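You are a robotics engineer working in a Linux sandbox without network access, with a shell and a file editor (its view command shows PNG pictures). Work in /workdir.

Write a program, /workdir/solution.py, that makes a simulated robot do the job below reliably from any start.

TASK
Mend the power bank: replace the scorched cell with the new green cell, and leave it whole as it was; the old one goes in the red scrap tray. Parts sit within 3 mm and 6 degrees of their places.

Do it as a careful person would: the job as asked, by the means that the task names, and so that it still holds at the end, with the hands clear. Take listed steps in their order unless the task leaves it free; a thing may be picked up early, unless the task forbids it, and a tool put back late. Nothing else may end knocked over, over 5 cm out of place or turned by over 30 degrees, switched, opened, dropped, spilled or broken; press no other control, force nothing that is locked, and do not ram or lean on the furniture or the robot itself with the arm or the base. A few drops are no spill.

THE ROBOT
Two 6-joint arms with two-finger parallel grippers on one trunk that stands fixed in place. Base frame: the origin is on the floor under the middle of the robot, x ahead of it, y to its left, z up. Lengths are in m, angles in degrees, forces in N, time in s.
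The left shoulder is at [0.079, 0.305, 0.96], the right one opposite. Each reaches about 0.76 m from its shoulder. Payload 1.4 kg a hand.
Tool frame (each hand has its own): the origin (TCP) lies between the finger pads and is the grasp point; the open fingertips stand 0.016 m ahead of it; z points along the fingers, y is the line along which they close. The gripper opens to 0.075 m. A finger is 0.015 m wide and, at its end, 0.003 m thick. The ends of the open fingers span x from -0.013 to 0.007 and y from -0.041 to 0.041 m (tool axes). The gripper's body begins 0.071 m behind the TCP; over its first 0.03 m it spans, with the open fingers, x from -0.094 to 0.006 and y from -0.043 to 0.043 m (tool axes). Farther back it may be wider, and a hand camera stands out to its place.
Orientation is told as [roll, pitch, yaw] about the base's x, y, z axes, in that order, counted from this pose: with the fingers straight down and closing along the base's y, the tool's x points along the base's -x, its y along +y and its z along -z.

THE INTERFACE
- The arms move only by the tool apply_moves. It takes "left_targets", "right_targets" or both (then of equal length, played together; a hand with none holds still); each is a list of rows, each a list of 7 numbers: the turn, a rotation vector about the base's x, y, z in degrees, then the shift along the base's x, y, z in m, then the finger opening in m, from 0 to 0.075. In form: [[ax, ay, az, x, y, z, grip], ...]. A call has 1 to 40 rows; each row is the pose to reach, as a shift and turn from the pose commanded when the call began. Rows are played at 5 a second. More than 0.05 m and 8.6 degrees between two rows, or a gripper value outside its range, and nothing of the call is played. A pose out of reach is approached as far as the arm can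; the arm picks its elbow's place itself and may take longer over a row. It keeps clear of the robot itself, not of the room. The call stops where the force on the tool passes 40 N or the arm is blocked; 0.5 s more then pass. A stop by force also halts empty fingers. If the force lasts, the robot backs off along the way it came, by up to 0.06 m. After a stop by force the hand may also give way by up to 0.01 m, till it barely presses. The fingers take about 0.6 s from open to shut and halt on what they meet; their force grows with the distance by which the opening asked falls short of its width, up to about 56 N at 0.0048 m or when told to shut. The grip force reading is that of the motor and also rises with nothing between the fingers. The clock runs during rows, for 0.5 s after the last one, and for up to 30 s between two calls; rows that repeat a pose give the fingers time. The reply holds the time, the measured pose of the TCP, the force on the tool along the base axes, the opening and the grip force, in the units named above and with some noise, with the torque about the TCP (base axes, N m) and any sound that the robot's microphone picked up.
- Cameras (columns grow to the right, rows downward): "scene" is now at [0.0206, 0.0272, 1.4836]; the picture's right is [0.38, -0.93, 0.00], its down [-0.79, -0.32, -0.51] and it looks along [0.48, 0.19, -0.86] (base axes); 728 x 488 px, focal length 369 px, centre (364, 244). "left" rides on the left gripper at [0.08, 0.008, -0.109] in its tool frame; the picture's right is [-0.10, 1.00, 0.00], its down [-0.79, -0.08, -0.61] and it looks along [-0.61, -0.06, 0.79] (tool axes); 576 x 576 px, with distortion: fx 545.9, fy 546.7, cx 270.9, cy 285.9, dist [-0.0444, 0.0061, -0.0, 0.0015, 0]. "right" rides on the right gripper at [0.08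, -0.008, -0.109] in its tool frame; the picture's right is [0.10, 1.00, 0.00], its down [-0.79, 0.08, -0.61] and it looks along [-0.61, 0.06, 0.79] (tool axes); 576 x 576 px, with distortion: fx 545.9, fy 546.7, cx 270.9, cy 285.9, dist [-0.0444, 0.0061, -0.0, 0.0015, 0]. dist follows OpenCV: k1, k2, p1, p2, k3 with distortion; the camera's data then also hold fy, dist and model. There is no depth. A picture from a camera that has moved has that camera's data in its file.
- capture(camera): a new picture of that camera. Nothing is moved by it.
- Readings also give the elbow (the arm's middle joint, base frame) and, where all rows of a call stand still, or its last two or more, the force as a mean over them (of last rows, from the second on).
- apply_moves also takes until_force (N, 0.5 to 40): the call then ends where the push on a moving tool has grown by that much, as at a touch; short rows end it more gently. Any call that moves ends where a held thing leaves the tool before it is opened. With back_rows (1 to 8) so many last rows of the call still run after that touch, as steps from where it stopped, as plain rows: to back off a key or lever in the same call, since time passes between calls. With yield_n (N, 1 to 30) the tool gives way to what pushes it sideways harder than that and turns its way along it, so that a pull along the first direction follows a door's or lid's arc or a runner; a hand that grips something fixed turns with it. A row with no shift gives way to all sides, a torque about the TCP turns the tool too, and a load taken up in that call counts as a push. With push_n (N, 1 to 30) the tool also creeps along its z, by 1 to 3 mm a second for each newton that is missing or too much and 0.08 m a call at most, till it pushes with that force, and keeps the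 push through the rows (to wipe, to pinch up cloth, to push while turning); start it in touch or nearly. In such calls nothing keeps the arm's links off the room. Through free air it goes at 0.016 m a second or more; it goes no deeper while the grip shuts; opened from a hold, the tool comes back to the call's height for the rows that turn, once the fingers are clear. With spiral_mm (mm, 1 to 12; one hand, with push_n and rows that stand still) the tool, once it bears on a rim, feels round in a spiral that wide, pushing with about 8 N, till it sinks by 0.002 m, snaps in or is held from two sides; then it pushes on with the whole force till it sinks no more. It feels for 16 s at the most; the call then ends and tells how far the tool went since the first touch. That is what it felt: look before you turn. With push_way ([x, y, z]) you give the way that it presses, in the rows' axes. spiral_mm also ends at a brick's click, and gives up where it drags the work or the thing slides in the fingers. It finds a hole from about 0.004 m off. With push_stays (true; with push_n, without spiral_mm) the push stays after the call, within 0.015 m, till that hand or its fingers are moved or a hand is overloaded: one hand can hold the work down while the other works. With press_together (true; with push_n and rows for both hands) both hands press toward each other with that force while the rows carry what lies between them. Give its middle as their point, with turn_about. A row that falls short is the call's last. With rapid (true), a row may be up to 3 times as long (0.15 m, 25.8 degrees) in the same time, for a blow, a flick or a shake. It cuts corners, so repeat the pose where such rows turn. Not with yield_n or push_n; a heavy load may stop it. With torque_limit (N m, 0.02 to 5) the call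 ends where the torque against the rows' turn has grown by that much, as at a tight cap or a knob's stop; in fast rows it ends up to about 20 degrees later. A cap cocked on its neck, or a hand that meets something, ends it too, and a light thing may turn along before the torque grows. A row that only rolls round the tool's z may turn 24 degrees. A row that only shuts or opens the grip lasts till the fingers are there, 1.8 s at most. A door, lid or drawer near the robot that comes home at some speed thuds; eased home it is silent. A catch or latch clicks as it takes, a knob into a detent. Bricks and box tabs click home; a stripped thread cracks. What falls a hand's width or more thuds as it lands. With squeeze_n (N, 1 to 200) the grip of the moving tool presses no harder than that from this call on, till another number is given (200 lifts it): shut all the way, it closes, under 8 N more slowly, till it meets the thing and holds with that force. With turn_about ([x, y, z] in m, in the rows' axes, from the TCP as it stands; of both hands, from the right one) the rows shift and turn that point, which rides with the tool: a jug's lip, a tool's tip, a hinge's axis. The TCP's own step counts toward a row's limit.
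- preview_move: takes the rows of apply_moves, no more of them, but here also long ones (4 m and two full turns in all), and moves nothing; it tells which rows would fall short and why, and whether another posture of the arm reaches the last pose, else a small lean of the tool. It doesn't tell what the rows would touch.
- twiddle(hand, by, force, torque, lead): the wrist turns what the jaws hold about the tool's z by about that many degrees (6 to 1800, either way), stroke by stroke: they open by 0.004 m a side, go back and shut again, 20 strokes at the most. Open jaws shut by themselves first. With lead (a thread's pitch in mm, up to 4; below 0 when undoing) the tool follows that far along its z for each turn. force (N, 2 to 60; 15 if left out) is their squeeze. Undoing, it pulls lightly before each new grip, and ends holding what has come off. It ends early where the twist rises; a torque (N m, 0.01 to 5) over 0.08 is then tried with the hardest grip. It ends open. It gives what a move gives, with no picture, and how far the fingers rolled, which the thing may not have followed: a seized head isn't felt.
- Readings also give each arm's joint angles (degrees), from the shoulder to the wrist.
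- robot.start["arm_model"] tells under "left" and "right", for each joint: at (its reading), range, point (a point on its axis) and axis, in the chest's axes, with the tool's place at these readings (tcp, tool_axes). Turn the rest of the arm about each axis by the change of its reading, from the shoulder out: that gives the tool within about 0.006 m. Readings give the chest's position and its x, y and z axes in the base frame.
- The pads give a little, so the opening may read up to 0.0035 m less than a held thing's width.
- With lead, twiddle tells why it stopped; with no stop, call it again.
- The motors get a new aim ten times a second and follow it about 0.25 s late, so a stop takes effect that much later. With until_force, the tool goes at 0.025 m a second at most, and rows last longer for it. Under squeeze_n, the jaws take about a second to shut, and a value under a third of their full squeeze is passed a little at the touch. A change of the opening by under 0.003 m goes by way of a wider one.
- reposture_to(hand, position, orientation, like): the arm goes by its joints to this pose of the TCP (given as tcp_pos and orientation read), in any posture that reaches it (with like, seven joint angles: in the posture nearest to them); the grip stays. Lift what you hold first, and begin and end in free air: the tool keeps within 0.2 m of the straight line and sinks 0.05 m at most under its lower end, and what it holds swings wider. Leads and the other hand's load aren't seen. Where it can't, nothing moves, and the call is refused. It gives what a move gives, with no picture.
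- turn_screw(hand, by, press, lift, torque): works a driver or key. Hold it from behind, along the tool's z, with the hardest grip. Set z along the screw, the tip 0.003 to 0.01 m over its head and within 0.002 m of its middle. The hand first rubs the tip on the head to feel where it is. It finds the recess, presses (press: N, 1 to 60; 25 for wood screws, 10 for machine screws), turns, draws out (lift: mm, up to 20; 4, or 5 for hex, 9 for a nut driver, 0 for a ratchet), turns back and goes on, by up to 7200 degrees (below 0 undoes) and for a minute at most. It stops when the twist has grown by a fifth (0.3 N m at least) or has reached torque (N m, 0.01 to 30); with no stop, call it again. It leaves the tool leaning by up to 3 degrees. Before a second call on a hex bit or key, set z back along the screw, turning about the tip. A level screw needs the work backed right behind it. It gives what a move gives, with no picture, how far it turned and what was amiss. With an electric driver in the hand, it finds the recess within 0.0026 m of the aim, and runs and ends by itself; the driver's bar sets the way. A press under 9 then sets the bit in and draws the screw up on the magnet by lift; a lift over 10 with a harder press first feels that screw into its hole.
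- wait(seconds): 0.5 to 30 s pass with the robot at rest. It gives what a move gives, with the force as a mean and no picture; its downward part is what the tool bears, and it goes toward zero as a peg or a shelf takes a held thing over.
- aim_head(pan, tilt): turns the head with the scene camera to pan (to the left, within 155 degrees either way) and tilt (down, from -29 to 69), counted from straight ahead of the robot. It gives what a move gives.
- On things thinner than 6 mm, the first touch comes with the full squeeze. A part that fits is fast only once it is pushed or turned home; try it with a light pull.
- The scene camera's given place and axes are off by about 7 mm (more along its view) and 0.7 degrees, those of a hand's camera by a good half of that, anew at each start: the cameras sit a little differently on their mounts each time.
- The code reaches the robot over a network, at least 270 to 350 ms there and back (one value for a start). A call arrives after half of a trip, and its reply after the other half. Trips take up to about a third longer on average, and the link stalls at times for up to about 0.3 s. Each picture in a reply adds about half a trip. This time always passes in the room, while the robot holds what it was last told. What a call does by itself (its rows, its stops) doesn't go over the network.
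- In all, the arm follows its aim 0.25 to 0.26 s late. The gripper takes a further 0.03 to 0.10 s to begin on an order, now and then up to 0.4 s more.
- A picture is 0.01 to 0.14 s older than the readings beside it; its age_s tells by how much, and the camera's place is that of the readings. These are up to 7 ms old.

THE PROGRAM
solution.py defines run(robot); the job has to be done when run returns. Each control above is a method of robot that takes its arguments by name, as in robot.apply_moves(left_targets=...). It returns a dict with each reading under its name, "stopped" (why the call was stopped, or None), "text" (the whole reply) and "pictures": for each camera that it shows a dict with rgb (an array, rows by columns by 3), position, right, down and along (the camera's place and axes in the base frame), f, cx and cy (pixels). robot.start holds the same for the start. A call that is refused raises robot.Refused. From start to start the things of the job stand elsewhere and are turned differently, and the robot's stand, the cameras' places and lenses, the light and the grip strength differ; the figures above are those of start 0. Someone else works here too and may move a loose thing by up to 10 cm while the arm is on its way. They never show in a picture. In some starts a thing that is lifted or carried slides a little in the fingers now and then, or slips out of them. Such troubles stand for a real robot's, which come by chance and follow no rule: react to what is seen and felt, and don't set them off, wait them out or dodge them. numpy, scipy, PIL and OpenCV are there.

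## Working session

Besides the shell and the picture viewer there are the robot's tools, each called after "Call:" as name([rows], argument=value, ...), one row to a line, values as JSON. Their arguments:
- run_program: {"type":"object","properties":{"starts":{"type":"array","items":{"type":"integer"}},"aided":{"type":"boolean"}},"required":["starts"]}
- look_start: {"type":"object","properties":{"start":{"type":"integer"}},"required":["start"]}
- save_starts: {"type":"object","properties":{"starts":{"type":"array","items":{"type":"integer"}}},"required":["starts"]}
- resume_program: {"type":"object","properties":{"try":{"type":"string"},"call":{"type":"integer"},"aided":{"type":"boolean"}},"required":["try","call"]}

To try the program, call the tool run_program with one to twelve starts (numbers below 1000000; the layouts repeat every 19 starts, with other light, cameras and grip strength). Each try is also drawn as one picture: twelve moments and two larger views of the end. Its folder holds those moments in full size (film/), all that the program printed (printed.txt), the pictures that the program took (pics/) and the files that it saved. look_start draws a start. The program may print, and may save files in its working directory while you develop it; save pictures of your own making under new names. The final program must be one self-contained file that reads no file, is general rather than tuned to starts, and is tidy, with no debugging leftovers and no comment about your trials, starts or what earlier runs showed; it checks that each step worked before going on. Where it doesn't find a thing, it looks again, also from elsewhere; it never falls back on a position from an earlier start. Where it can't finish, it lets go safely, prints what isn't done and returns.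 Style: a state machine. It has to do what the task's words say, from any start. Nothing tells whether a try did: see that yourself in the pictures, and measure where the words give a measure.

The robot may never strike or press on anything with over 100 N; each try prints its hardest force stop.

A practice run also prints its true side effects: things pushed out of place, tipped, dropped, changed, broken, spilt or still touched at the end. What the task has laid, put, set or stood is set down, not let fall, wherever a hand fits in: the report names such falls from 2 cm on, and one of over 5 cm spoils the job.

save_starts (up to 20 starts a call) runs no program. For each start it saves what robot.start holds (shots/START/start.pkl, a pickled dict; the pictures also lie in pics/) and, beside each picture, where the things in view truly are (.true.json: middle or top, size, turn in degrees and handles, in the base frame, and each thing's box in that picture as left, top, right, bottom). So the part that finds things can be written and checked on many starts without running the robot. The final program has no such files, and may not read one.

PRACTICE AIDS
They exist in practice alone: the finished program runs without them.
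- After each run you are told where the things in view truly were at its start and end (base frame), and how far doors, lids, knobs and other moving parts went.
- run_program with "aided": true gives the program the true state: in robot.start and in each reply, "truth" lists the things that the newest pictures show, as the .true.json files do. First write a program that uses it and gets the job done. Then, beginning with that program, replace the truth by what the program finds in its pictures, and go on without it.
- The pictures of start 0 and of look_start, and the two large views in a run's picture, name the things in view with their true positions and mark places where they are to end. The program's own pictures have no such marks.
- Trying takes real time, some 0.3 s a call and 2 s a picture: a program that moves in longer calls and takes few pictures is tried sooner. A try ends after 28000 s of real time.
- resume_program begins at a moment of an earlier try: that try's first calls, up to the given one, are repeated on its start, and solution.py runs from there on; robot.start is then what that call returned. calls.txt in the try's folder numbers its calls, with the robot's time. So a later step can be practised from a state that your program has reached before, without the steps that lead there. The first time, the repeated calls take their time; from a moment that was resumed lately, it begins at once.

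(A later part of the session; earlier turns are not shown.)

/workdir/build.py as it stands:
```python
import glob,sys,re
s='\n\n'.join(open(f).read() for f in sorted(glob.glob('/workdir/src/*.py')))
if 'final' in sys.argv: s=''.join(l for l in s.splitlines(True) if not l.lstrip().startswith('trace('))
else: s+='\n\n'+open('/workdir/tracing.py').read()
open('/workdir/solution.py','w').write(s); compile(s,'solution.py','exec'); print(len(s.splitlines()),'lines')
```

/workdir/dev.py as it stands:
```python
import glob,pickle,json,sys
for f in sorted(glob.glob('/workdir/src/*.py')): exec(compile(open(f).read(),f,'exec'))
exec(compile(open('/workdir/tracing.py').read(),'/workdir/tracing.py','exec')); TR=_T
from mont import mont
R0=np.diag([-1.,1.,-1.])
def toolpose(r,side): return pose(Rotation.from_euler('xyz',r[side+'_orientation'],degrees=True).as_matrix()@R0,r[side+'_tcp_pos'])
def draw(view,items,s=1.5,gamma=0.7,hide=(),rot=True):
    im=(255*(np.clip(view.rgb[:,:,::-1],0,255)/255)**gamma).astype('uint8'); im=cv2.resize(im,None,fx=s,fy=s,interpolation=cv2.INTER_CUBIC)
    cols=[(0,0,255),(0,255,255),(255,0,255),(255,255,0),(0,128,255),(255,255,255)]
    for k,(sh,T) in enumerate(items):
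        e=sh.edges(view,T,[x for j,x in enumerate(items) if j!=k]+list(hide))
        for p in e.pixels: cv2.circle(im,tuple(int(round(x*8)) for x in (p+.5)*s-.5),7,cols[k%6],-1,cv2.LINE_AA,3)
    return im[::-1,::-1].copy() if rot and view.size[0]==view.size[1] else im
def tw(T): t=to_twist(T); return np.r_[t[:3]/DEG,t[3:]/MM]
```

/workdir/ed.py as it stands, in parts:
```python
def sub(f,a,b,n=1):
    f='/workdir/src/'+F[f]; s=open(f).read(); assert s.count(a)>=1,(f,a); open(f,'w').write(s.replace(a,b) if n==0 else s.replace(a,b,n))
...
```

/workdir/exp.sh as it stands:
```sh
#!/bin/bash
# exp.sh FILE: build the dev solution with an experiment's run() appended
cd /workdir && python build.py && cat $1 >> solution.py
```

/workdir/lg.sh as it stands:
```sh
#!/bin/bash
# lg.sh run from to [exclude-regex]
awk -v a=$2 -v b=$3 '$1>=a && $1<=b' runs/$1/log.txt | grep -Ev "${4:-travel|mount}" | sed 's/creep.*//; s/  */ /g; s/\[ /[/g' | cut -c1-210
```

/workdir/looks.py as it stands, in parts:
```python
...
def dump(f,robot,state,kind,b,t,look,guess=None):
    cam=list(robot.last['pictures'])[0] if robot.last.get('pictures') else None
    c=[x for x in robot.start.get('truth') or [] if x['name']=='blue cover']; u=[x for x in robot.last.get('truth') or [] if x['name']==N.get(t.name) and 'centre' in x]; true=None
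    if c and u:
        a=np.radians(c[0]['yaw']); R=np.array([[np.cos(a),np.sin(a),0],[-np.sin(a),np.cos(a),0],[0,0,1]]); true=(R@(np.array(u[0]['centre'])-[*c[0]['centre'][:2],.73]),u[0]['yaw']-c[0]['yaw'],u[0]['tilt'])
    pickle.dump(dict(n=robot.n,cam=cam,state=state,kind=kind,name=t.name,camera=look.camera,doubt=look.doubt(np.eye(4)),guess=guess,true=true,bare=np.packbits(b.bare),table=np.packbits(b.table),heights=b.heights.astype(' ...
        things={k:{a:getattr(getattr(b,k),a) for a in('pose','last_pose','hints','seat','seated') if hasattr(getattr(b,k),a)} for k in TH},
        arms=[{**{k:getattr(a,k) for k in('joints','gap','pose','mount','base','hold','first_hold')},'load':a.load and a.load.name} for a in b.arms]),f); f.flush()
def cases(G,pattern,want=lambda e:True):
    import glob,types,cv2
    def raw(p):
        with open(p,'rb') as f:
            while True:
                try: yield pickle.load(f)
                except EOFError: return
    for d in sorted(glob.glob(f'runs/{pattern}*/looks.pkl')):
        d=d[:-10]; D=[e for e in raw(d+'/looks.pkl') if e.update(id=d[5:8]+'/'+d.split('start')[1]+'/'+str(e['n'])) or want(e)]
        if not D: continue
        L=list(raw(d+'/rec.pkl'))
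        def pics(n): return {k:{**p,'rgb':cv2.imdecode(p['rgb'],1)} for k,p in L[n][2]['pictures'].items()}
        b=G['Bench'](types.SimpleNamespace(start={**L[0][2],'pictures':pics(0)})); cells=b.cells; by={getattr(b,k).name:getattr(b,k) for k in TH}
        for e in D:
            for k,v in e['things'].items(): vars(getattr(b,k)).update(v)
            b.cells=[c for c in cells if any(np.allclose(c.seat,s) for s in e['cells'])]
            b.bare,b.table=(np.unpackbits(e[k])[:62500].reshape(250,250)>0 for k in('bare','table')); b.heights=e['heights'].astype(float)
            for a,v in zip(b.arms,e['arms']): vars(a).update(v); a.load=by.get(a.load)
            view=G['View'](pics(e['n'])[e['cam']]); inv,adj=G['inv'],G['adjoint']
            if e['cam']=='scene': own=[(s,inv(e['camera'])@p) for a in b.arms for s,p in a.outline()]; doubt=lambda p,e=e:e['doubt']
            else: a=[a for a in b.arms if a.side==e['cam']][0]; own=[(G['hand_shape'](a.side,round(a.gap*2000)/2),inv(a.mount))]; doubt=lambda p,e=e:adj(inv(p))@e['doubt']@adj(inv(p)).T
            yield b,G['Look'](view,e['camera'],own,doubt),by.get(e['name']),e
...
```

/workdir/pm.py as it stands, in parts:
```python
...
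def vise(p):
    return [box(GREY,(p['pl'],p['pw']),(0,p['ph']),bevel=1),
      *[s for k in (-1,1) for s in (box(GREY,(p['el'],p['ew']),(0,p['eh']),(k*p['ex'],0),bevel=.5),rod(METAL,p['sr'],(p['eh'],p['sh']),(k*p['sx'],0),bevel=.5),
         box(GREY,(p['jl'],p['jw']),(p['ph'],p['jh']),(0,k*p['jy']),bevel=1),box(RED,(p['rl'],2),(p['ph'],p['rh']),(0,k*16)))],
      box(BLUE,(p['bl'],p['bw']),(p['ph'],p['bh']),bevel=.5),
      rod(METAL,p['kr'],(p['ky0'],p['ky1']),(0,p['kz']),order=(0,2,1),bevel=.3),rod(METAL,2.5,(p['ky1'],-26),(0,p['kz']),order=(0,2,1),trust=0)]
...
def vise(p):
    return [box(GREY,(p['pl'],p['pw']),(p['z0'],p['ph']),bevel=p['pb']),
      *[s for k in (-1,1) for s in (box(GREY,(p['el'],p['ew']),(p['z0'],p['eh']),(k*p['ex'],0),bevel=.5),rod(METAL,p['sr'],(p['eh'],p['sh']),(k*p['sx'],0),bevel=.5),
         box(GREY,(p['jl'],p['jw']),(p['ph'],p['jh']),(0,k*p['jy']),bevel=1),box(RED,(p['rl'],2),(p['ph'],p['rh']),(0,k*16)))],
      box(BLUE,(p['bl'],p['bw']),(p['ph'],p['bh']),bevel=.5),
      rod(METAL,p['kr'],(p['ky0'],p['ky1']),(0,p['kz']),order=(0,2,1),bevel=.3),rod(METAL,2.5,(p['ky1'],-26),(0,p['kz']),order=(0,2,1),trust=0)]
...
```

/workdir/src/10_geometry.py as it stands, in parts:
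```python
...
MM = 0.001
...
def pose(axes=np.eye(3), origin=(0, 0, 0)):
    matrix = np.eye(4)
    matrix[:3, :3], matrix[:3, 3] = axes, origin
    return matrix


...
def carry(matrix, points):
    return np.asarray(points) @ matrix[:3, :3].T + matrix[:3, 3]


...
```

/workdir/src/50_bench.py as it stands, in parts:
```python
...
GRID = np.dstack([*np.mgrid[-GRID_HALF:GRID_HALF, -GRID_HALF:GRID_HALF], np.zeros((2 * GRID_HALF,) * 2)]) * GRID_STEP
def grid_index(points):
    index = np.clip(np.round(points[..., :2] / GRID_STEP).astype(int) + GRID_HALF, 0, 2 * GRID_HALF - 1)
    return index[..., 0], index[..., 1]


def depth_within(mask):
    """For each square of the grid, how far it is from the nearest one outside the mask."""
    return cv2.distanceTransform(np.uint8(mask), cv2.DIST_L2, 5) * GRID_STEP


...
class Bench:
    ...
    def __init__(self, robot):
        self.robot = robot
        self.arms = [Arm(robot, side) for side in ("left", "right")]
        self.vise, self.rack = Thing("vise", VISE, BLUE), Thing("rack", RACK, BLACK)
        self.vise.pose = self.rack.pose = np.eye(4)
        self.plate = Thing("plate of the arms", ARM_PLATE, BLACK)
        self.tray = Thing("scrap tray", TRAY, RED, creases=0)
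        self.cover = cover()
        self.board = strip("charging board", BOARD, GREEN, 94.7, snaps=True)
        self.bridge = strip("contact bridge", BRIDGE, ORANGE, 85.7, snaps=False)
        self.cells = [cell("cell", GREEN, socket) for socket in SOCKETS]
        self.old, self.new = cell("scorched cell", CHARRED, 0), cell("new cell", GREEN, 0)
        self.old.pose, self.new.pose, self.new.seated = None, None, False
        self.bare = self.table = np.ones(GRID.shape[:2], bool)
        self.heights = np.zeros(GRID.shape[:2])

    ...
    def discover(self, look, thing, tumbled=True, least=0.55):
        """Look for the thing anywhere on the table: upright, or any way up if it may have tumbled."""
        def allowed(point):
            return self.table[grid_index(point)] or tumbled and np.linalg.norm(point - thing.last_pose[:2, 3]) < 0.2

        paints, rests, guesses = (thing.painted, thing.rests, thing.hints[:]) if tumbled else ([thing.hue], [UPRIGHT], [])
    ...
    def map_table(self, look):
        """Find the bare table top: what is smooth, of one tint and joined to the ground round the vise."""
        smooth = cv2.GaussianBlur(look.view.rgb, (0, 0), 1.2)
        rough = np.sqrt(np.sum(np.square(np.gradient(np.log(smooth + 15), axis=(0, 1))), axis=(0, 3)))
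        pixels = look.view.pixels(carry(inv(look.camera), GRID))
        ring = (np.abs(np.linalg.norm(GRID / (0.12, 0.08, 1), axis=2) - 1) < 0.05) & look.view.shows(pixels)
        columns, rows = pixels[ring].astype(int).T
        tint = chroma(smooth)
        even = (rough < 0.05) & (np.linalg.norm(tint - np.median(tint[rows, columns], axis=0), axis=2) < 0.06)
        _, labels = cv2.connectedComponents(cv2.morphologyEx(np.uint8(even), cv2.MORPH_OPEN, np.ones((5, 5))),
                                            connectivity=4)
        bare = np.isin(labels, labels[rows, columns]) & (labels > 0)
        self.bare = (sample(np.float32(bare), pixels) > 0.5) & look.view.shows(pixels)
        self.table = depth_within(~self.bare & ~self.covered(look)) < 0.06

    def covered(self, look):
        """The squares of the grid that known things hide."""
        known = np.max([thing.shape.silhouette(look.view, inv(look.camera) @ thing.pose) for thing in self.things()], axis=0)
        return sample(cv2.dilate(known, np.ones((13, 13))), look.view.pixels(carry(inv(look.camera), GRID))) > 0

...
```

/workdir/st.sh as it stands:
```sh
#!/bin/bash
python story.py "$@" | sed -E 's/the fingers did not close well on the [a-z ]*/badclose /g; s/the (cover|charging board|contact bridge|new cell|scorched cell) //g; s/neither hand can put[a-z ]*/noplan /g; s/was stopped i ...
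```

```bash
cd /workdir; export OMP_NUM_THREADS=1 OPENBLAS_NUM_THREADS=1; cat ed.py; cat > p.py <<'E'
from ed import *
sub('bench','''        self.bare = self.table = np.ones(GRID.shape[:2], bool)
        self.heights = np.zeros(GRID.shape[:2])''','''        self.bare = np.ones(GRID.shape[:2], bool)
        self.heights = self.inland = np.zeros(GRID.shape[:2])''')
sub('bench','''            return self.table[grid_index(point)] or tumbled and np.linalg.norm(point - thing.last_pose[:2, 3]) < 0.2
''','''            return (self.inland[grid_index(point)] < 0.05 + thing.high[0]
                    or tumbled and np.linalg.norm(point - thing.last_pose[:2, 3]) < 0.2)
''')
sub('bench','''        self.table = depth_within(~self.bare & ~self.covered(look)) < 0.06
''','''        table = cv2.fillConvexPoly(np.zeros(GRID.shape[:2]), cv2.convexHull(cv2.findNonZero(np.uint8(self.bare))), 1)
        on_table = (depth_within(table == 0) < 0.03) & (np.abs(GRID).max(axis=2) < 0.49)
        self.inland = np.where(on_table, depth_within(~self.bare & ~self.covered(look)), np.inf)
''')
sub('bench','''        """Find the bare table top: what is smooth, of one tint and joined to the ground round the vise."""''','''        """Find the bare table top: what is smooth, of one tint and joined to the ground round the vise.

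        `inland` tells how deep each square of the table lies inside something unknown.
        """''')
E
PYTHONPATH=. python p.py
sed -i "s/table=np.packbits(b.table),/inland=b.inland.astype('f2'),/; s/b.bare,b.table=(np.unpackbits(e\[k\])\[:62500\].reshape(250,250)>0 for k in('bare','table'));/b.bare=np.unpackbits(e['bare'])[:62500].reshape(250,250)>0; b.inland=e['inland'].astype(float) if 'inland' in e else G['depth_within'](~b.bare);/" looks.py
cat > t19.py <<'E'
from dev import *
import dev,looks
keep={}
dev.trace=lambda kind,*a: keep.update({kind:a})
n=0
for b,look,t,e in looks.cases(vars(dev),sys.argv[1],lambda e:e['state']=='survey'):
    if t is b.tray: b.map_table(look); inland=b.inland
    b.inland=inland
    ok=b.discover(look,t,tumbled=False); n+=1
    err=np.linalg.norm(carry(t.pose,t.middle)-e['true'][0])/MM if ok and e['true'] else -1
    if not 0<=err<9: print(e['id'],t.name,ok,round(err),e['true'] and (e['true'][0]/MM).round(),ok and (t.pose[:2,3]/MM).round())
print(n)
E
python t19.py 0
```

```text
def sub(f,a,b,n=1):
    f='/workdir/src/'+F[f]; s=open(f).read(); assert s.count(a)>=1,(f,a); open(f,'w').write(s.replace(a,b) if n==0 else s.replace(a,b,n))
def between(f,a,b,new):
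    f='/workdir/src/'+F[f]; s=open(f).read(); i=s.index(a); j=s.index(b,i+1) if b else len(s); open(f,'w').write(s[:i]+new+s[j:])
F=dict(geo='10_geometry.py',vis='20_vision.py',things='30_things.py',arm='40_arm.py',bench='50_bench.py',plan='55_planner.py',job='60_job.py')
017/86/4 scrap tray True -1 None [  56. -118.]
017/86/4 new cell False -1 [54. 93. 33.] False
017/87/4 new cell False -1 [-11.  93.  33.] False
017/92/4 scrap tray True -1 None [  48. -116.]
017/94/4 new cell False -1 [25. 47. 33.] False
020/86/4 scrap tray True -1 None [  57. -119.]
020/86/4 new cell False -1 [54. 93. 33.] False
022/111/4 scrap tray True -1 None [  48. -116.]
022/132/4 new cell False -1 [25. 47. 33.] False
92
```

```bash
cd /workdir; ./exp.sh e4.py; echo 'SETUP=lambda g:([3,4],5,(.25,1))' >> solution.py; ./lg.sh 020_start60 19 42 "travel|mount|measure" | cut -c1-170
```

```text
1928 lines
 19 hold cover 0.72 [0. -0.13 -0.21 0.98 -0.02 3.6 ] 0.72 [-0.01 -0.12 -0.21 0.93 -0. 3.71] mid [-0.49 -0.85 162. ] TRUE [0. -1. 162.] yaw 0.0 tilt 0
 19 vise 0.8 10 corr [-0.37 0. 0.12 0.33 -1.99 -0.14] 
 19 == replan cover on the table cpu 8
 21 head vise 0.71 75.68
 21 plan cover 1.09 right tool z [-0.42 -0. -0.91] at [7.48 -0.05 70.97] goal +z0 [0. 0. 0. -28. -132. 0.]
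 21 == carry_over cover on the table cpu 9
 22 mv r 24 t 61.4 [-21.9 -131. 93.1] F [0.2, -0.3, 4.1] gap 29.7 33.4 
 23 hold cover 0.35 [1.41 -0.55 -0.38 1.47 0.76 0.61] 0.41 [2.91 1.76 -0.48 4.82 0.39 4.68] mid [-27.79 -131.1 63.8 ] TRUE [-28. -131. 48.] yaw 0.0 tilt 10
 23 vise 0.85 20 corr [0.01 -0. -0.32 1.17 0.46 0.14] 
 23 == set_down cover on the table cpu 11
 24 mv r 5 t 64.3 [-31.4 -130. 84.3] F [-2.1, 0.8, 4.9] gap 29.7 33.3 
 25 mv r 4 t 66.0 [-31.5 -129.1 82.2] F [-1.2, 1.0, 5.0] gap 29.7 33.6 
 26 mv r 4 t 67.8 [-29.9 -128.4 81.5] F [-2.0, 1.7, 7.6] gap 29.7 33.8 
 26 TROUBLE something holds the right arm back
 26 == recover cover on the table cpu 11
 26 == replan cover on the table cpu 11
 28 head vise 0.0 0.0
 28 plan cover 1.33 right tool z [-0.44 -0.02 -0.9 ] at [5.77 0.74 68.44] goal +z0 [0. 0. 0. -8. -120. 0.]
 28 == carry_over cover on the table cpu 12
 29 mv r 9 t 73.8 [7.8 -120.4 84.5] F [-0.7, -0.7, 7.3] gap 29.7 33.0 
 30 hold cover 0.34 [-0.1 0.85 -0.2 2.16 1.31 -0.68] 0.46 [3.06 8.34 -0.91 7.02 0.25 5.53] mid [10.57 -120.33 47.81] TRUE [9. -121. 42.] yaw 0.0 tilt 3
 30 vise 0.77 59 corr [0.01 0.57 -0.17 0.99 1.53 0.83] 
 30 == set_down cover on the table cpu 13
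 31 mv r 4 t 76.4 [8.8 -118.6 82.1] F [-0.1, -0.9, 6.8] gap 29.7 33.5 
 32 mv r 4 t 78.0 [1.2 -116.1 81.6] F [-1.2, -2.6, 8.7] gap 29.7 33.5 
 33 mv r 3 t 79.5 [-0.2 -116. 81.6] F [0.0, -3.1, 7.4] gap 29.7 33.9 
 34 mv r 2 t 80.8 [-3.2 -115.5 81.2] F [-2.7, -2.5, 8.7] gap 29.7 33.7 
 35 mv r 2 t 82.0 [-3.6 -115.9 81.4] F [1.1, -2.2, 8.8] gap 29.7 33.7 
 36 mv r 2 t 83.3 [-6. -117.6 81.6] F [-0.1, -2.2, 5.8] gap 29.7 33.8 
 37 mv r 5 t 85.2 [-6.8 -117.9 81. ] F [-0.4, -3.4, 9.5] gap 29.7 33.3 
 37 down 0.0 5.27
 37 == release cover on the table cpu 13
 38 mv r 2 t 86.5 [-7.4 -117.7 81.3] F [-1.7, -2.4, 7.4] gap 29.7 33.5 
 39 mv r 5 t 88.4 [-7.1 -127. 69.2] F [-0.8, -0.3, 0.8] gap 51.5 0.1 
 40 mv r 8 t 90.9 [32. -136.1 85.6] F [1.4, 1.2, -0.5] gap 51.5 0.0 
 40 == verify cover on the table cpu 13
 41 vise 0.0 0 corr [-0. -0. 0. -0. 0. -0.] 
 41 sightings cover TRUE [-3. -130. 39.] yaw -1.0 tilt 0
 41 TROUBLE the cover did not stay where it was put
 41 == recover cover on the table cpu 21
 41 == next_step cover on the table cpu 21
 41 == search cover on the table cpu 21
 42 mv r 26 t 105.5 [336.7 -218.7 272.8] F [0.0, 0.8, -0.5] gap 51.5 0.0 
```

Call:
run_program(starts=[57,58,59,60,62,65,69,71,72,86,87,94], aided=true)

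```text
start 57: the program ran to its end; ended at 419 s after 164 calls; force stops 0; side effects: none; picture: runs/023_start57/film.png
truly, at the start (base frame, m): new green cell middle [0.456, 0.149, 0.763], turned -107.0 degrees; blue cover middle [0.467, 0.283, 0.807], turned -45.0 degrees; red scrap tray top [0.269, 0.368, 0.734], turned -45.0 degrees; red scrap tray middle [0.269, 0.368, 0.742], turned -45.0 degrees; power bank leaflet middle [0.614, 0.469, 0.863], turned -50.0 degrees; silver lens adapter middle [0.099, 0.629, 0.742], turned -45.0 degrees; red column knob middle [0.159, 0.689, 0.739], turned -45.0 degrees; white cell holder middle [0.544, 0.106, 0.739], turned -45.0 degrees
truly, at the end (base frame, m): new green cell middle [0.379, 0.17, 0.739], turned 41.0 degrees; green cell middle [0.489, 0.261, 0.783], turned -45.0 degrees; orange contact bridge middle [0.439, 0.056, 0.734], turned -45.0 degrees; blue cover middle [0.334, 0.196, 0.769], turned -75.0 degrees
left 1

start 58: the program ran to its end; ended at 302 s after 125 calls; force stops 0; side effects: pb worn was dropped, not set down; picture: runs/023_start58/film.png
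truly, at the start (base frame, m): new green cell middle [0.495, 0.121, 0.763], turned 28.0 degrees; blue cover middle [0.48, -0.03, 0.807], turned -90.0 degrees; red scrap tray top [0.354, -0.076, 0.734], turned 15.0 degrees; red scrap tray middle [0.354, -0.076, 0.742], turned 15.0 degrees; white cell holder middle [0.41, -0.21, 0.739], turned -90.0 degrees
truly, at the end (base frame, m): new green cell middle [0.495, 0.121, 0.763], turned 28.0 degrees; orange contact bridge middle [0.568, -0.251, 0.734], turned -90.0 degrees; charging board middle [0.511, -0.231, 0.738], turned -90.0 degrees; blue cover middle [0.351, 0.087, 0.769], turned -91.0 degrees; red scrap tray top [0.354, -0.076, 0.734], turned 15.0 degrees; white cell holder middle [0.41, -0.21, 0.739], turned -90.0 degrees; red scrap tray middle [0.354, -0.076, 0.742], turned 15.0 degrees
left 2

start 59: the program ran to its end; ended at 423 s after 174 calls; force stops 0; side effects: none; picture: runs/023_start59/film.png
truly, at the start (base frame, m): new green cell middle [0.457, 0.403, 0.763], turned 137.0 degrees; blue cover middle [0.431, 0.247, 0.807], turned -45.0 degrees; red scrap tray top [0.233, 0.332, 0.734], turned -45.0 degrees; red scrap tray middle [0.233, 0.332, 0.742], turned -45.0 degrees; power bank leaflet middle [0.584, 0.496, 0.863], turned -53.0 degrees; silver lens adapter middle [0.064, 0.594, 0.742], turned -45.0 degrees; red column knob middle [0.124, 0.654, 0.739], turned -45.0 degrees; zoom lens middle [0.007, 0.651, 0.776], turned -45.0 degrees; white cell holder middle [0.509, 0.071, 0.739], turned -45.0 degrees
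truly, at the end (base frame, m): new green cell middle [0.563, 0.341, 0.739], turned 48.0 degrees; power bank leaflet middle [0.584, 0.496, 0.863], turned -53.0 degrees
left 1

start 60: the program ran to its end; ended at 843 s after 316 calls; force stops 0; side effects: none; picture: runs/023_start60/film.png
truly, at the start (base frame, m): new green cell middle [0.29, -0.147, 0.763], turned 127.0 degrees; blue cover middle [0.48, -0.03, 0.807], turned -90.0 degrees; red scrap tray top [0.4, 0.17, 0.734], turned -90.0 degrees; white cell holder middle [0.41, -0.21, 0.739], turned -90.0 degrees; red scrap tray middle [0.4, 0.17, 0.742], turned -90.0 degrees; power bank leaflet middle [0.693, -0.106, 0.863], turned -70.0 degrees
truly, at the end (base frame, m): orange contact bridge middle [0.565, -0.286, 0.734], turned -90.0 degrees; charging board middle [0.511, -0.224, 0.738], turned -90.0 degrees; scorched cell middle [0.41, 0.166, 0.743], turned 159.0 degrees; red scrap tray top [0.403, 0.168, 0.734], turned -89.0 degrees; white cell holder middle [0.41, -0.21, 0.739], turned -90.0 degrees; red scrap tray middle [0.403, 0.168, 0.742], turned -89.0 degrees
left 0

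start 62: the program ran to its end; ended at 641 s after 282 calls; force stops 0; side effects: none; picture: runs/023_start62/film.png
truly, at the start (base frame, m): new green cell middle [0.48, -0.171, 0.763], turned -26.0 degrees; blue cover middle [0.48, -0.03, 0.807], turned -90.0 degrees; red scrap tray top [0.4, 0.17, 0.734], turned -90.0 degrees; white cell holder middle [0.41, -0.21, 0.739], turned -90.0 degrees; red scrap tray middle [0.4, 0.17, 0.742], turned -90.0 degrees; power bank leaflet middle [0.66, -0.032, 0.863], turned -84.0 degrees
truly, at the end (base frame, m): new green cell middle [0.48, -0.041, 0.783], turned -104.0 degrees; orange contact bridge middle [0.504, -0.306, 0.734], turned -90.0 degrees; charging board middle [0.333, -0.181, 0.738], turned -90.0 degrees; blue cover middle [0.348, -0.031, 0.769], turned -90.0 degrees; red scrap tray top [0.4, 0.17, 0.734], turned -90.0 degrees; white cell holder middle [0.41, -0.21, 0.739], turned -90.0 degrees; red scrap tray middle [0.4, 0.17, 0.742], turned -90.0 degrees
left 0

start 65: the program ran to its end; ended at 452 s after 197 calls; force stops 0; side effects: none; picture: runs/023_start65/film.png
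truly, at the start (base frame, m): new green cell middle [0.582, 0.304, 0.763], turned 3.0 degrees; blue cover middle [0.431, 0.389, 0.807], turned -45.0 degrees; red scrap tray top [0.233, 0.474, 0.734], turned -45.0 degrees; red scrap tray middle [0.233, 0.474, 0.742], turned -45.0 degrees; zoom lens middle [0.007, 0.792, 0.776], turned -45.0 degrees
truly, at the end (base frame, m): green cell middle [0.409, 0.411, 0.783], turned -45.0 degrees; green cell middle [0.424, 0.396, 0.783], turned -45.0 degrees; new green cell middle [0.439, 0.381, 0.783], turned -30.0 degrees; green cell middle [0.454, 0.367, 0.783], turned -45.0 degrees; blue cover middle [0.338, 0.296, 0.769], turned -45.0 degrees
left 0

start 69: the program ran to its end; ended at 988 s after 321 calls; force stops 0; side effects: pb cell2 on the floor; picture: runs/023_start69/film.png
truly, at the start (base frame, m): new green cell middle [0.578, 0.287, 0.763], turned 108.0 degrees; blue cover middle [0.431, 0.318, 0.807], turned -45.0 degrees; red scrap tray top [0.233, 0.403, 0.734], turned -45.0 degrees; red scrap tray middle [0.233, 0.403, 0.742], turned -45.0 degrees; white cell holder middle [0.509, 0.141, 0.739], turned -45.0 degrees; power bank leaflet middle [0.626, 0.455, 0.863], turned -41.0 degrees
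truly, at the end (base frame, m): orange contact bridge middle [0.42, 0.101, 0.734], turned -45.0 degrees; charging board middle [0.383, 0.447, 0.738], turned -45.0 degrees; blue cover middle [0.339, 0.225, 0.769], turned -45.0 degrees; red scrap tray middle [0.234, 0.403, 0.742], turned -46.0 degrees
left 1

start 71: the program ran to its end; ended at 397 s after 137 calls; force stops 0; side effects: pb worn was dropped, not set down; picture: runs/023_start71/film.png
truly, at the start (base frame, m): new green cell middle [0.278, -0.134, 0.763], turned 117.0 degrees; blue cover middle [0.48, -0.03, 0.807], turned -90.0 degrees; red scrap tray top [0.4, 0.17, 0.734], turned -90.0 degrees; white cell holder middle [0.41, -0.21, 0.739], turned -90.0 degrees; red scrap tray middle [0.4, 0.17, 0.742], turned -90.0 degrees
truly, at the end (base frame, m): orange contact bridge middle [0.574, -0.257, 0.734], turned -91.0 degrees; charging board middle [0.514, -0.227, 0.738], turned -90.0 degrees; blue cover middle [0.352, -0.003, 0.769], turned -90.0 degrees; red scrap tray top [0.4, 0.17, 0.734], turned -90.0 degrees; white cell holder middle [0.41, -0.21, 0.739], turned -90.0 degrees; red scrap tray middle [0.4, 0.17, 0.742], turned -90.0 degrees
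left 2

start 72: the program ran to its end; ended at 444 s after 189 calls; force stops 0; side effects: none; picture: runs/023_start72/film.png
truly, at the start (base frame, m): new green cell middle [0.449, -0.176, 0.763], turned 121.0 degrees; blue cover middle [0.53, -0.18, 0.807], turned -90.0 degrees; red scrap tray top [0.45, 0.02, 0.734], turned -90.0 degrees; red scrap tray middle [0.45, 0.02, 0.742], turned -90.0 degrees; white cell holder middle [0.46, -0.36, 0.739], turned -90.0 degrees; silver lens adapter middle [0.515, 0.325, 0.742], turned -90.0 degrees
truly, at the end (base frame, m): new green cell middle [0.53, -0.19, 0.783], turned -147.0 degrees; orange contact bridge middle [0.555, -0.374, 0.734], turned -91.0 degrees; charging board middle [0.366, -0.311, 0.738], turned -90.0 degrees; blue cover middle [0.352, -0.163, 0.769], turned -90.0 degrees; red scrap tray top [0.45, 0.02, 0.734], turned -90.0 degrees; silver lens adapter middle [0.515, 0.325, 0.742], turned -90.0 degrees; white cell holder middle [0.46, -0.36, 0.739], turned -90.0 degrees; red scrap tray middle [0.45, 0.02, 0.742], turned -90.0 degrees
left 0

start 86: the program ran to its end; ended at 380 s after 147 calls; force stops 0; side effects: pb worn was dropped, not set down; picture: runs/023_start86/film.png
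truly, at the start (base frame, m): new green cell middle [0.606, 0.275, 0.763], turned 98.0 degrees; blue cover middle [0.502, 0.247, 0.807], turned -45.0 degrees; red scrap tray top [0.457, 0.122, 0.734], turned 162.0 degrees; red scrap tray middle [0.457, 0.122, 0.742], turned 162.0 degrees; white cell holder middle [0.58, 0.071, 0.739], turned -45.0 degrees; red column knob middle [0.194, 0.654, 0.739], turned -45.0 degrees
truly, at the end (base frame, m): new green cell middle [0.586, 0.379, 0.739], turned -145.0 degrees; charging board middle [0.456, 0.417, 0.738], turned -45.0 degrees
left 1

start 87: the program ran to its end; ended at 1103 s after 431 calls; force stops 0; side effects: pb worn was dropped, not set down; picture: runs/023_start87/film.png
truly, at the start (base frame, m): new green cell middle [0.489, 0.32, 0.763], turned -81.0 degrees; blue cover middle [0.431, 0.247, 0.807], turned -45.0 degrees; red scrap tray top [0.353, 0.195, 0.734], turned -60.0 degrees; red scrap tray middle [0.353, 0.195, 0.742], turned -60.0 degrees; power bank leaflet middle [0.556, 0.483, 0.863], turned -43.0 degrees; white cell holder middle [0.509, 0.071, 0.739], turned -45.0 degrees; silver lens adapter middle [0.064, 0.594, 0.742], turned -45.0 degrees; red column knob middle [0.124, 0.654, 0.739], turned -45.0 degrees
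truly, at the end (base frame, m): green cell middle [0.409, 0.27, 0.783], turned -45.0 degrees; green cell middle [0.424, 0.255, 0.783], turned -45.0 degrees; new green cell middle [0.439, 0.24, 0.783], turned -61.0 degrees; green cell middle [0.454, 0.225, 0.783], turned -155.0 degrees; blue cover middle [0.415, 0.027, 0.769], turned -45.0 degrees; scorched cell middle [0.331, 0.177, 0.743], turned -147.0 degrees; red scrap tray top [0.359, 0.184, 0.734], turned -57.0 degrees; red scrap tray middle [0.359, 0.184, 0.742], turned -57.0 degrees
left 0

start 94: the program ran to its end; ended at 526 s after 205 calls; force stops 0; side effects: pb worn was dropped, not set down; picture: runs/023_start94/film.png
truly, at the start (base frame, m): new green cell middle [0.482, 0.334, 0.763], turned -37.0 degrees; blue cover middle [0.431, 0.318, 0.807], turned -45.0 degrees; red scrap tray top [0.233, 0.403, 0.734], turned -45.0 degrees; red scrap tray middle [0.233, 0.403, 0.742], turned -45.0 degrees; white cell holder middle [0.509, 0.141, 0.739], turned -45.0 degrees
truly, at the end (base frame, m): green cell middle [0.409, 0.34, 0.783], turned -45.0 degrees; green cell middle [0.424, 0.326, 0.783], turned -45.0 degrees; new green cell middle [0.439, 0.31, 0.783], turned 169.0 degrees; green cell middle [0.454, 0.296, 0.783], turned -45.0 degrees; orange contact bridge middle [0.42, 0.095, 0.734], turned -45.0 degrees; blue cover middle [0.338, 0.225, 0.769], turned -45.0 degrees; power bank leaflet middle [0.584, 0.557, 0.863], turned -52.0 degrees
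left 0
```

```bash
cd /workdir; ./st.sh 023 | cut -c1-1100
```

```text
# 023_start57 cpu 139 
  89 DROP scorched cell [-100 -40 136] !93 slip (-y0 m0.83 [-90 46 9]) l25>+x0 (+x0 m0.55 [-199 -80 14]) l2>+z0 
  138 DROP new cell [39 -34 133] !142 slip (-y3 m0.92 [18 -141 9]) !152 noplan (-y3 m0.97 [18 -142 9]) (-y3 m0.96 [18 -140 9])
# 023_start58 cpu 58 
  99 DROP scorched cell [34 -85 114] !103 slip (-y0 m0.78 [-27 -125 8]) !113 noplan (-y0 m0.80 [-28 -124 7]) (-y0 m0.80 [-27 -124 7])
# 023_start59 cpu 88 
  89 DROP scorched cell [-89 -43 137] !93 slip (-y0 m0.78 [-139 -26 9]) l24>+x0 (+x1 m0.60 [-205 -78 14]) l2>+z0 
  139 DROP new cell [-24 47 135] !142 slip (+y5 m0.78 [27 158 9]) !162 noplan (+y12 m0.69 [25 160 5]) (+y12 m0.67 [25 161 5])
# 023_start60 cpu 237 
  89 DROP scorched cell [-76 -43 116] !92 slip (+y0 m0.84 [-132 -116 9]) l26>+x0 !130 something holds the left arm back !131 there is no clear way for the right arm !134 gone (+x0 m0.75 [-132 -116 9]) l28>+x0 !144 something holds the left arm back (+x0 m0.70 [-136 -116 7]) r31>+x0 !145 there is no clear way for the right arm (+x0 m0.58 [-197 -69 13]) r2>+z0 
  182 DROP new cell [120 -187 65] !186 slip (-y0 m0.80 [161 -197 7]) r39>+x0 (+x0 m0.89 [212 -158 8]) r26>+z0 !224 gone (+x0 m0.79 [130 -199 8]) r26>+z0 (+z0 m0.88 [103 -114 34]) r2>+z0
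# 023_start62 cpu 166 !98 a place is out of the right arm's reach (+z0 m0.56 [-178 -80 39]) r3>+z0 
  121 DROP new cell [50 1 135] !125 slip (+y0 m0.91 [169 -18 9]) r45>+x0 (+x0 m0.76 [287 -84 9]) r29>+z0 !175 the right arm  2 (right hand !180 something holds the right arm back !185 the right arm  3 (right hand (+z0 m0.77 [-185 -186 34]) r3>+z0 
  230 MOVED contact bridge
# 023_start65 cpu 89 
  91 DROP scorched cell [-49 -26 139] !95 slip (-y2 m0.76 [-103 -38 8]) l23>+x0 !125 nostay (+x0 m0.52 [-207 -69 17]) l22>+x0 
  143 DROP new cell [176 45 54] !147 slip (+z0 m0.86 [181 45 34]) l2>+z0
# 023_start69 cpu 311 
  91 DROP scorched cell [-75 -30 127] !95 slip (-y4 m0.80 [-121 -12 8]) l22>+x0 !108 gone (+x0 m0.79 [-121 -12 8]) l24>+x0 (+x0 m0.81 [-121 -12 7]) l26>+x0 (+x0 m0.83 [-120 -12 6]) l27>+x0 !158 nostay (+x0 m0.62 [-199 -82 13]) l24>+x0 
  178 MOVED scrap tray 
  179 DROP new cell [101 61 92] !183 slip (+y35 m0.93 [-180 43 9]) l52>+x0 !221 gone (+x0 m0.76 [-144 49 32]) l49>+x0 !228 the way is out of the left arm's reach (+x0 m0.75 [-144 49 32]) l50>+x0 (+x0 m0.75 [-144 49 33]) l50>+x0 !243 gone (+x0 m0.74 [-145 49 33]) l51>+x0 (+x0 m0.75 [-144 49 33]) l53>+x0 !258 the way is out of the left arm's reach (+x0 m0.75 [-145 49 33]) l54>+x0 !266 gone (+x0 m0.75 [-145 49 33]) l58>+x0 !273 the way is out of the left arm's reach (+x0 m0.75 [-145 49 33])
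# 023_start71 cpu 85 !25 there is no clear way for the right arm (+z0 m0.88 [104 -202 33]) r3>+z0 
  110 DROP scorched cell [-76 -35 134] !113 slip (+y2 m0.82 [-106 110 9]) !125 noplan (+y2 m0.78 [-107 109 9]) (+y2 m0.79 [-107 109 9])
# 023_start72 cpu 80 
  91 DROP scorched cell [-130 -58 130] !95 slip (-y0 m0.87 [-84 -80 8]) r17>+x0 (+x0 m0.53 [-203 -75 14]) r6>+z0 
  138 DROP new cell [7 -26 129] !142 slip (+z0 m0.88 [8 -26 61]) r9>+z0
# 023_start86 cpu 82 
  93 DROP scorched cell [56 -114 106] !97 slip (+y1 m0.63 [28 -97 13]) l25>+x0 
  120 DROP new cell [23 32 128] !123 slip (-x38 m0.88 [-36 146 17]) !135 noplan (-x38 m0.78 [-38 150 17]) (-x38 m0.82 [-38 149 17])
# 023_start87 cpu 311 (+z0 m0.81 [-10 91 32]) l2>+z0 
  95 DROP scorched cell [1 -27 134] !99 slip (+z0 m0.55 [8 3 53]) l4>+z0 !112 gone (+z0 m0.55 [11 0 53]) l3>+z0 (+z0 m0.91 [28 -0 54]) l2>+z0 (+z0 m0.67 [-16 -94 38]) l2>+z0 
  163 DROP new cell [13 -5 190] !167 slip (+z0 m0.83 [-8 77 32]) l2>+z0 (+y0 m0.84 [-152 86 9]) l45>+x0 !233 the cell gone (+x0 m0.70 [-155 85 9]) l44>+x0 (+x0 m0.70 [-155 85 9]) l45>+x0 (+x0 m0.67 [-154 85 9]) l44>+x0 (+x0 m0.61 [-175 85 9]) l44>+x0 (+x0 m0.57 [-175 86 9]) l45>+x0 (-z0 m0.92 [-17 -95 37]) l72>+x0 !303 the cell gone (-z0 m0.99 [-15 -95 37]) l73>+x0 !328 something holds the left arm back (+x0 m0.81 [-161 -120 9]) l29>+z0 (+z0 m0.86 [169 30 33]) l1>+z0
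# 023_start94 cpu 151 (+z0 m0.69 [26 46 32]) l1>+z0 
  95 DROP scorched cell [-179 -68 113] !99 slip (-y0 m0.62 [-204 -106 14]) l5>+z0 
  121 DROP new cell [22 29 116] !125 slip (-y2 m0.85 [44 64 9]) l27>+z0 (+z0 m0.86 [170 31 33]) l2>+z0
```

```bash
cd /workdir; ./lg.sh 023_start69 104 222 "travel|mount| mv |vise|next_step|recover|down|==" | cut -c1-200 | head -70
```

```text
 105 sightings scorched cell | -y4 s1.03 m0.80 [-121. -12. 8.] | -y4 s1.02 m0.79 [-121. -12. 8.] TRUE [-123.04 -11.31 9. ] yaw 75.0 tilt 90
 105 plan scorched cell 22.06 left tool z [-0.17 0.05 -0.98] at [11.28 0. 35.68] goal +x0 [105. -37. 105. -226. -59. 13.]
 107 measure scorched cell False 0.65 65 [0.22 -0.51 0.04 0.53 1.21 -2.03] mid [-122.91 -12.23 8.24] TRUE [-123.04 -11.31 9. ] yaw 75.0 tilt 90
 107 sightings scorched cell | +x0 s1.29 m0.85 [-123. -12. 9.] | +x0 s1.17 m0.65 [-123. -12. 8.] TRUE [-123.04 -11.31 9. ] yaw 75.0 tilt 90
 108 TROUBLE the scorched cell is not where it was
 111 sightings scorched cell | +x0 s1.14 m0.95 [-122. -11. 8.] | +x0 s1.13 m0.95 [-123. -12. 9.] TRUE [-123.04 -11.31 9. ] yaw 75.0 tilt 90
 113 sightings scorched cell | +x0 s1.22 m0.79 [-121. -12. 8.] | +x0 s1.22 m0.81 [-121. -12. 7.] TRUE [-123.04 -11.31 9. ] yaw 75.0 tilt 90
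 113 plan scorched cell 23.59 left tool z [-0.17 0.05 -0.98] at [11.28 0. 35.68] goal +x0 [105. -37. 105. -226. -59. 13.]
 115 measure scorched cell False 0.66 66 [0.29 -0.47 0.01 0.49 0.65 -1.55] mid [-122.89 -12.03 8.32] TRUE [-123.04 -11.31 9. ] yaw 75.0 tilt 90
 115 sightings scorched cell | +x0 s1.30 m0.85 [-123. -12. 9.] | +x0 s1.20 m0.66 [-123. -12. 9.] TRUE [-123.04 -11.31 9. ] yaw 75.0 tilt 90
 116 TROUBLE the scorched cell is not where it was
 119 sightings scorched cell | +x0 s1.15 m0.95 [-122. -12. 8.] | +x0 s1.14 m0.95 [-122. -12. 9.] TRUE [-123.04 -11.31 9. ] yaw 75.0 tilt 90
 121 sightings scorched cell | +x0 s1.24 m0.81 [-121. -12. 7.] | +x0 s1.24 m0.81 [-121. -12. 7.] TRUE [-123.04 -11.31 9. ] yaw 75.0 tilt 90
 121 plan scorched cell 26.19 left tool z [-0.17 0.05 -0.98] at [11.28 0. 35.68] goal +x0 [105. -37. 105. -226. -59. 13.]
 123 measure scorched cell False 0.63 64 [0.21 0. -0.05 -0.75 0.93 -2.87] mid [-123.77 -11.84 6.58] TRUE [-123.04 -11.31 9. ] yaw 75.0 tilt 90
 123 sightings scorched cell | +x0 s1.19 m0.63 [-124. -12. 7.] | +x0 s0.90 m0.52 [-144. -6. 8.] TRUE [-123.04 -11.31 9. ] yaw 75.0 tilt 90
 125 measure scorched cell False 0.64 78 [-0.04 -0.53 0. 0.35 -0.1 -1.99] mid [-125.66 -11.26 6.64] TRUE [-123.04 -11.31 9. ] yaw 75.0 tilt 90
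 125 sightings scorched cell | +x0 s1.48 m0.80 [-123. -12. 9.] | +x0 s1.40 m0.64 [-126. -11. 7.] TRUE [-123.04 -11.31 9. ] yaw 75.0 tilt 90
 126 TROUBLE the scorched cell is not where it was
 129 sightings scorched cell | +x0 s1.14 m0.95 [-122. -12. 9.] | +x0 s1.14 m0.95 [-122. -11. 7.] TRUE [-123.04 -11.31 9. ] yaw 75.0 tilt 90
 131 sightings scorched cell | +x0 s1.23 m0.83 [-120. -12. 6.] | +x0 s1.20 m0.79 [-122. -12. 8.] TRUE [-123.04 -11.31 9. ] yaw 75.0 tilt 90
 131 plan scorched cell 27.25 left tool z [0.25 -0.07 -0.97] at [11.07 0. 28.95] goal +x0 [105. -37. 105. -226. -59. 13.]
 133 measure scorched cell True 0.87 79 [0.23 -0.11 -0.01 -0.51 1.24 -3.56] mid [-123.81 -11.92 5.58] TRUE [-123.04 -11.31 9. ] yaw 75.0 tilt 90
 135 measure scorched cell True 0.87 98 [-0.04 -0.06 -0.04 0.63 0.01 -0.49] mid [-124.29 -11.82 6.17] TRUE [-123.04 -11.31 9. ] yaw 75.0 tilt 90
 142 too high 0.71
 144 hold scorched cell 0.8 [-0.2 0.05 0.83 0.96 0.04 -0.59] 0.78 [0.02 -1.15 0.8 1.35 0.1 -0.54] mid [-123.14 -6.46 21.12] TRUE [-122.33 -6.36 23. ] yaw 74.0 tilt 90
 146 measure scrap tray True 0.97 10 [-0.02 0. -0.06 -0.02 0.11 -0.03] mid [-200.31 -78.96 11.81] TRUE [-200.11 -79.9 12. ] yaw 0.0 tilt 0
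 146 measure cover True 0.83 26 [-0.01 -0.03 -0. 0.33 0.1 -0.04] mid [0.06 -130.56 39.88] TRUE [0.71 -130.81 39. ] yaw 0.0 tilt 0
 146 measure charging board False 0.0 0 [0. 0. 0. 0. -0. 0.] mid [-184.63 35.66 10.59] TRUE [-186.68 41.01 8. ] yaw 0.0 tilt 0
 146 sightings charging board TRUE [-186.68 41.01 8. ] yaw 0.0 tilt 0
 146 measure contact bridge True 0.73 29 [0.02 -0. 0.04 -0.24 0.04 0.01] mid [143.5 -163.41 6.5 ] TRUE [145.66 -161.22 4. ] yaw 0.0 tilt 0
 146 measure new cell True 0.87 6 [0.01 0. -0. 0.08 0. -0. ] mid [126. 80.32 32.6 ] TRUE [125.87 82.02 33. ] yaw 153.0 tilt 0
 146 plan scorched cell 14.26 left tool z [0.25 -0.05 -0.97] at [10.95 0.1 28.44] goal +x0 [105. -37. 105. -226. -59. 13.]
 148 hold scorched cell 0.44 [-0.03 0.12 0.24 0.84 0.18 -0.37] 0.46 [-0.14 -2.09 0.37 1.3 0.26 0.14] mid [-203.22 -73.97 48.72] TRUE [-202.23 -73.54 50. ] yaw 50.0 tilt 89
 148 measure scrap tray True 0.94 133 [-0.09 0.25 -1.3 0.32 -2.01 -0.52] mid [-199.86 -81.06 11.33] TRUE [-200.11 -79.9 12. ] yaw 0.0 tilt 0
 158 measure scorched cell False 0.42 39 [-0.16 -0.11 -0. -0.5 4.33 0.19] mid [-202.12 -83.92 11.21] TRUE [-199.4 -82.02 13. ] yaw 50.0 tilt 90
 158 sightings scorched cell | +x0 s1.04 m0.43 [-201. -84. 13.] | +x0 s0.75 m0.84 [-300. -136. 9.] TRUE [-199.4 -82.02 13. ] yaw 50.0 tilt 90
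 158 TROUBLE the scorched cell did not stay where it was put
 161 sightings scorched cell | +x0 s0.75 m0.45 [-199. -81. 12.] | +x0 s0.67 m0.44 [-200. -81. 13.] TRUE [-199.4 -82.02 13. ] yaw 50.0 tilt 90
 163 sightings scorched cell | +x0 s0.91 m0.62 [-199. -82. 13.] | +x0 s0.89 m0.48 [-202. -80. 13.] TRUE [-199.4 -82.02 13. ] yaw 50.0 tilt 90
 163 plan scorched cell 23.67 left tool z [-0.14 0.11 -0.98] at [11.28 -0. 28.32] goal +x0 [-31. -86. -31. -175. -102. 12.]
 163 plan new cell 1.65 left tool z [0.26 0. -0.97] at [-4.98 0. 63.99] goal +z0 [0. 0. 0. 10. 0. 21.]
 165 measure new cell True 0.81 77 [-0.18 -0.22 -0.55 0.17 1.04 -0.74] mid [125.96 81.47 31.86] TRUE [125.87 82.02 33. ] yaw 153.0 tilt 0
 167 measure new cell True 0.76 85 [-0.07 -0.22 -0.9 2.4 -0.17 -1.13] mid [128.24 81.31 30.74] TRUE [125.87 82.02 33. ] yaw 153.0 tilt 0
 174 too high 2.46
 176 hold new cell 0.73 [0.22 0.35 -0.12 -0.22 0.09 -0.28] 0.73 [0.15 0.33 -0.35 -0.15 0.08 -0.4 ] mid [126.58 80.02 46.17] TRUE [124.45 80.61 47. ] yaw 153.0 tilt 1
 178 measure scrap tray False 0.0 0 [0. 0. 0. 0. -0. 0.] mid [-199.86 -81.06 11.33] TRUE [-199.4 -79.2 12. ] yaw -1.0 tilt 0
 178 sightings scrap tray | +z0 s1.10 m0.97 [-185. -61. 12.] TRUE [-199.4 -79.2 12. ] yaw -1.0 tilt 0
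 178 MOVED scrap tray
 178 measure cover True 0.83 26 [-0.01 -0.03 -0.03 0.07 0.1 -0.04] mid [-0.2 -130.56 39.88] TRUE [0.71 -130.81 39. ] yaw 0.0 tilt 0
 178 measure charging board False 0.0 0 [0. 0. 0. 0. -0. 0.] mid [-184.63 35.66 10.59] 
 178 sightings charging board 
 178 measure contact bridge True 0.73 29 [0.02 -0. 0.03 -0.46 -0.04 0. ] mid [143.28 -163.5 6.49] TRUE [145.66 -161.22 4. ] yaw 0.0 tilt 0
 178 plan new cell 1.7 left tool z [0.27 -0.02 -0.96] at [-4.62 0.02 66.12] goal +z0 [0. 0. 0. 10. 0. 21.]
 179 DROP new cell [101. 61. 92.]
 183 TROUBLE the new cell slipped out of the fingers
 189 measure scrap tray False 0.51 9 [0.01 -0.01 0.61 -0.53 0.75 -0. ] mid [-185.77 -61.85 11.96] TRUE [-199.4 -79.2 12. ] yaw -1.0 tilt 0
 189 sightings scrap tray | +z0 s1.24 m0.93 [-200. -79. 12.] | +z0 s0.78 m0.50 [-186. -62. 12.] TRUE [-199.4 -79.2 12. ] yaw -1.0 tilt 0
 189 measure cover True 0.82 26 [-0.01 -0.03 -0.02 0.16 -0.01 -0.05] mid [-0.11 -130.67 39.87] TRUE [0.71 -130.81 39. ] yaw 0.0 tilt 0
 189 measure charging board True 0.76 21 [0.02 -0. 0.02 0.06 -0.62 -0.02] mid [-184.56 35.04 10.56] TRUE [-186.68 41.01 8. ] yaw 0.0 tilt 0
 189 measure contact bridge True 0.74 29 [0.02 -0. 0.14 -0.36 -0.02 0.01] mid [143.38 -163.47 6.5 ] TRUE [145.66 -161.22 4. ] yaw 0.0 tilt 0
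 191 sightings scrap tray | +z0 s1.25 m0.93 [-200. -79. 12.] | +z0 s1.24 m0.93 [-200. -79. 12.] TRUE [-199.4 -79.2 12. ] yaw -1.0 tilt 0
 193 sightings scrap tray | +z0 s1.30 m0.88 [-203. -79. 10.] | +z0 s1.29 m0.88 [-203. -79. 10.] TRUE [-199.4 -79.2 12. ] yaw -1.0 tilt 0
 196 sightings new cell 
 198 sightings new cell 
 200 sightings new cell 
 202 sightings new cell 
 204 sightings new cell 
 206 sightings new cell 
 208 sightings new cell 
```

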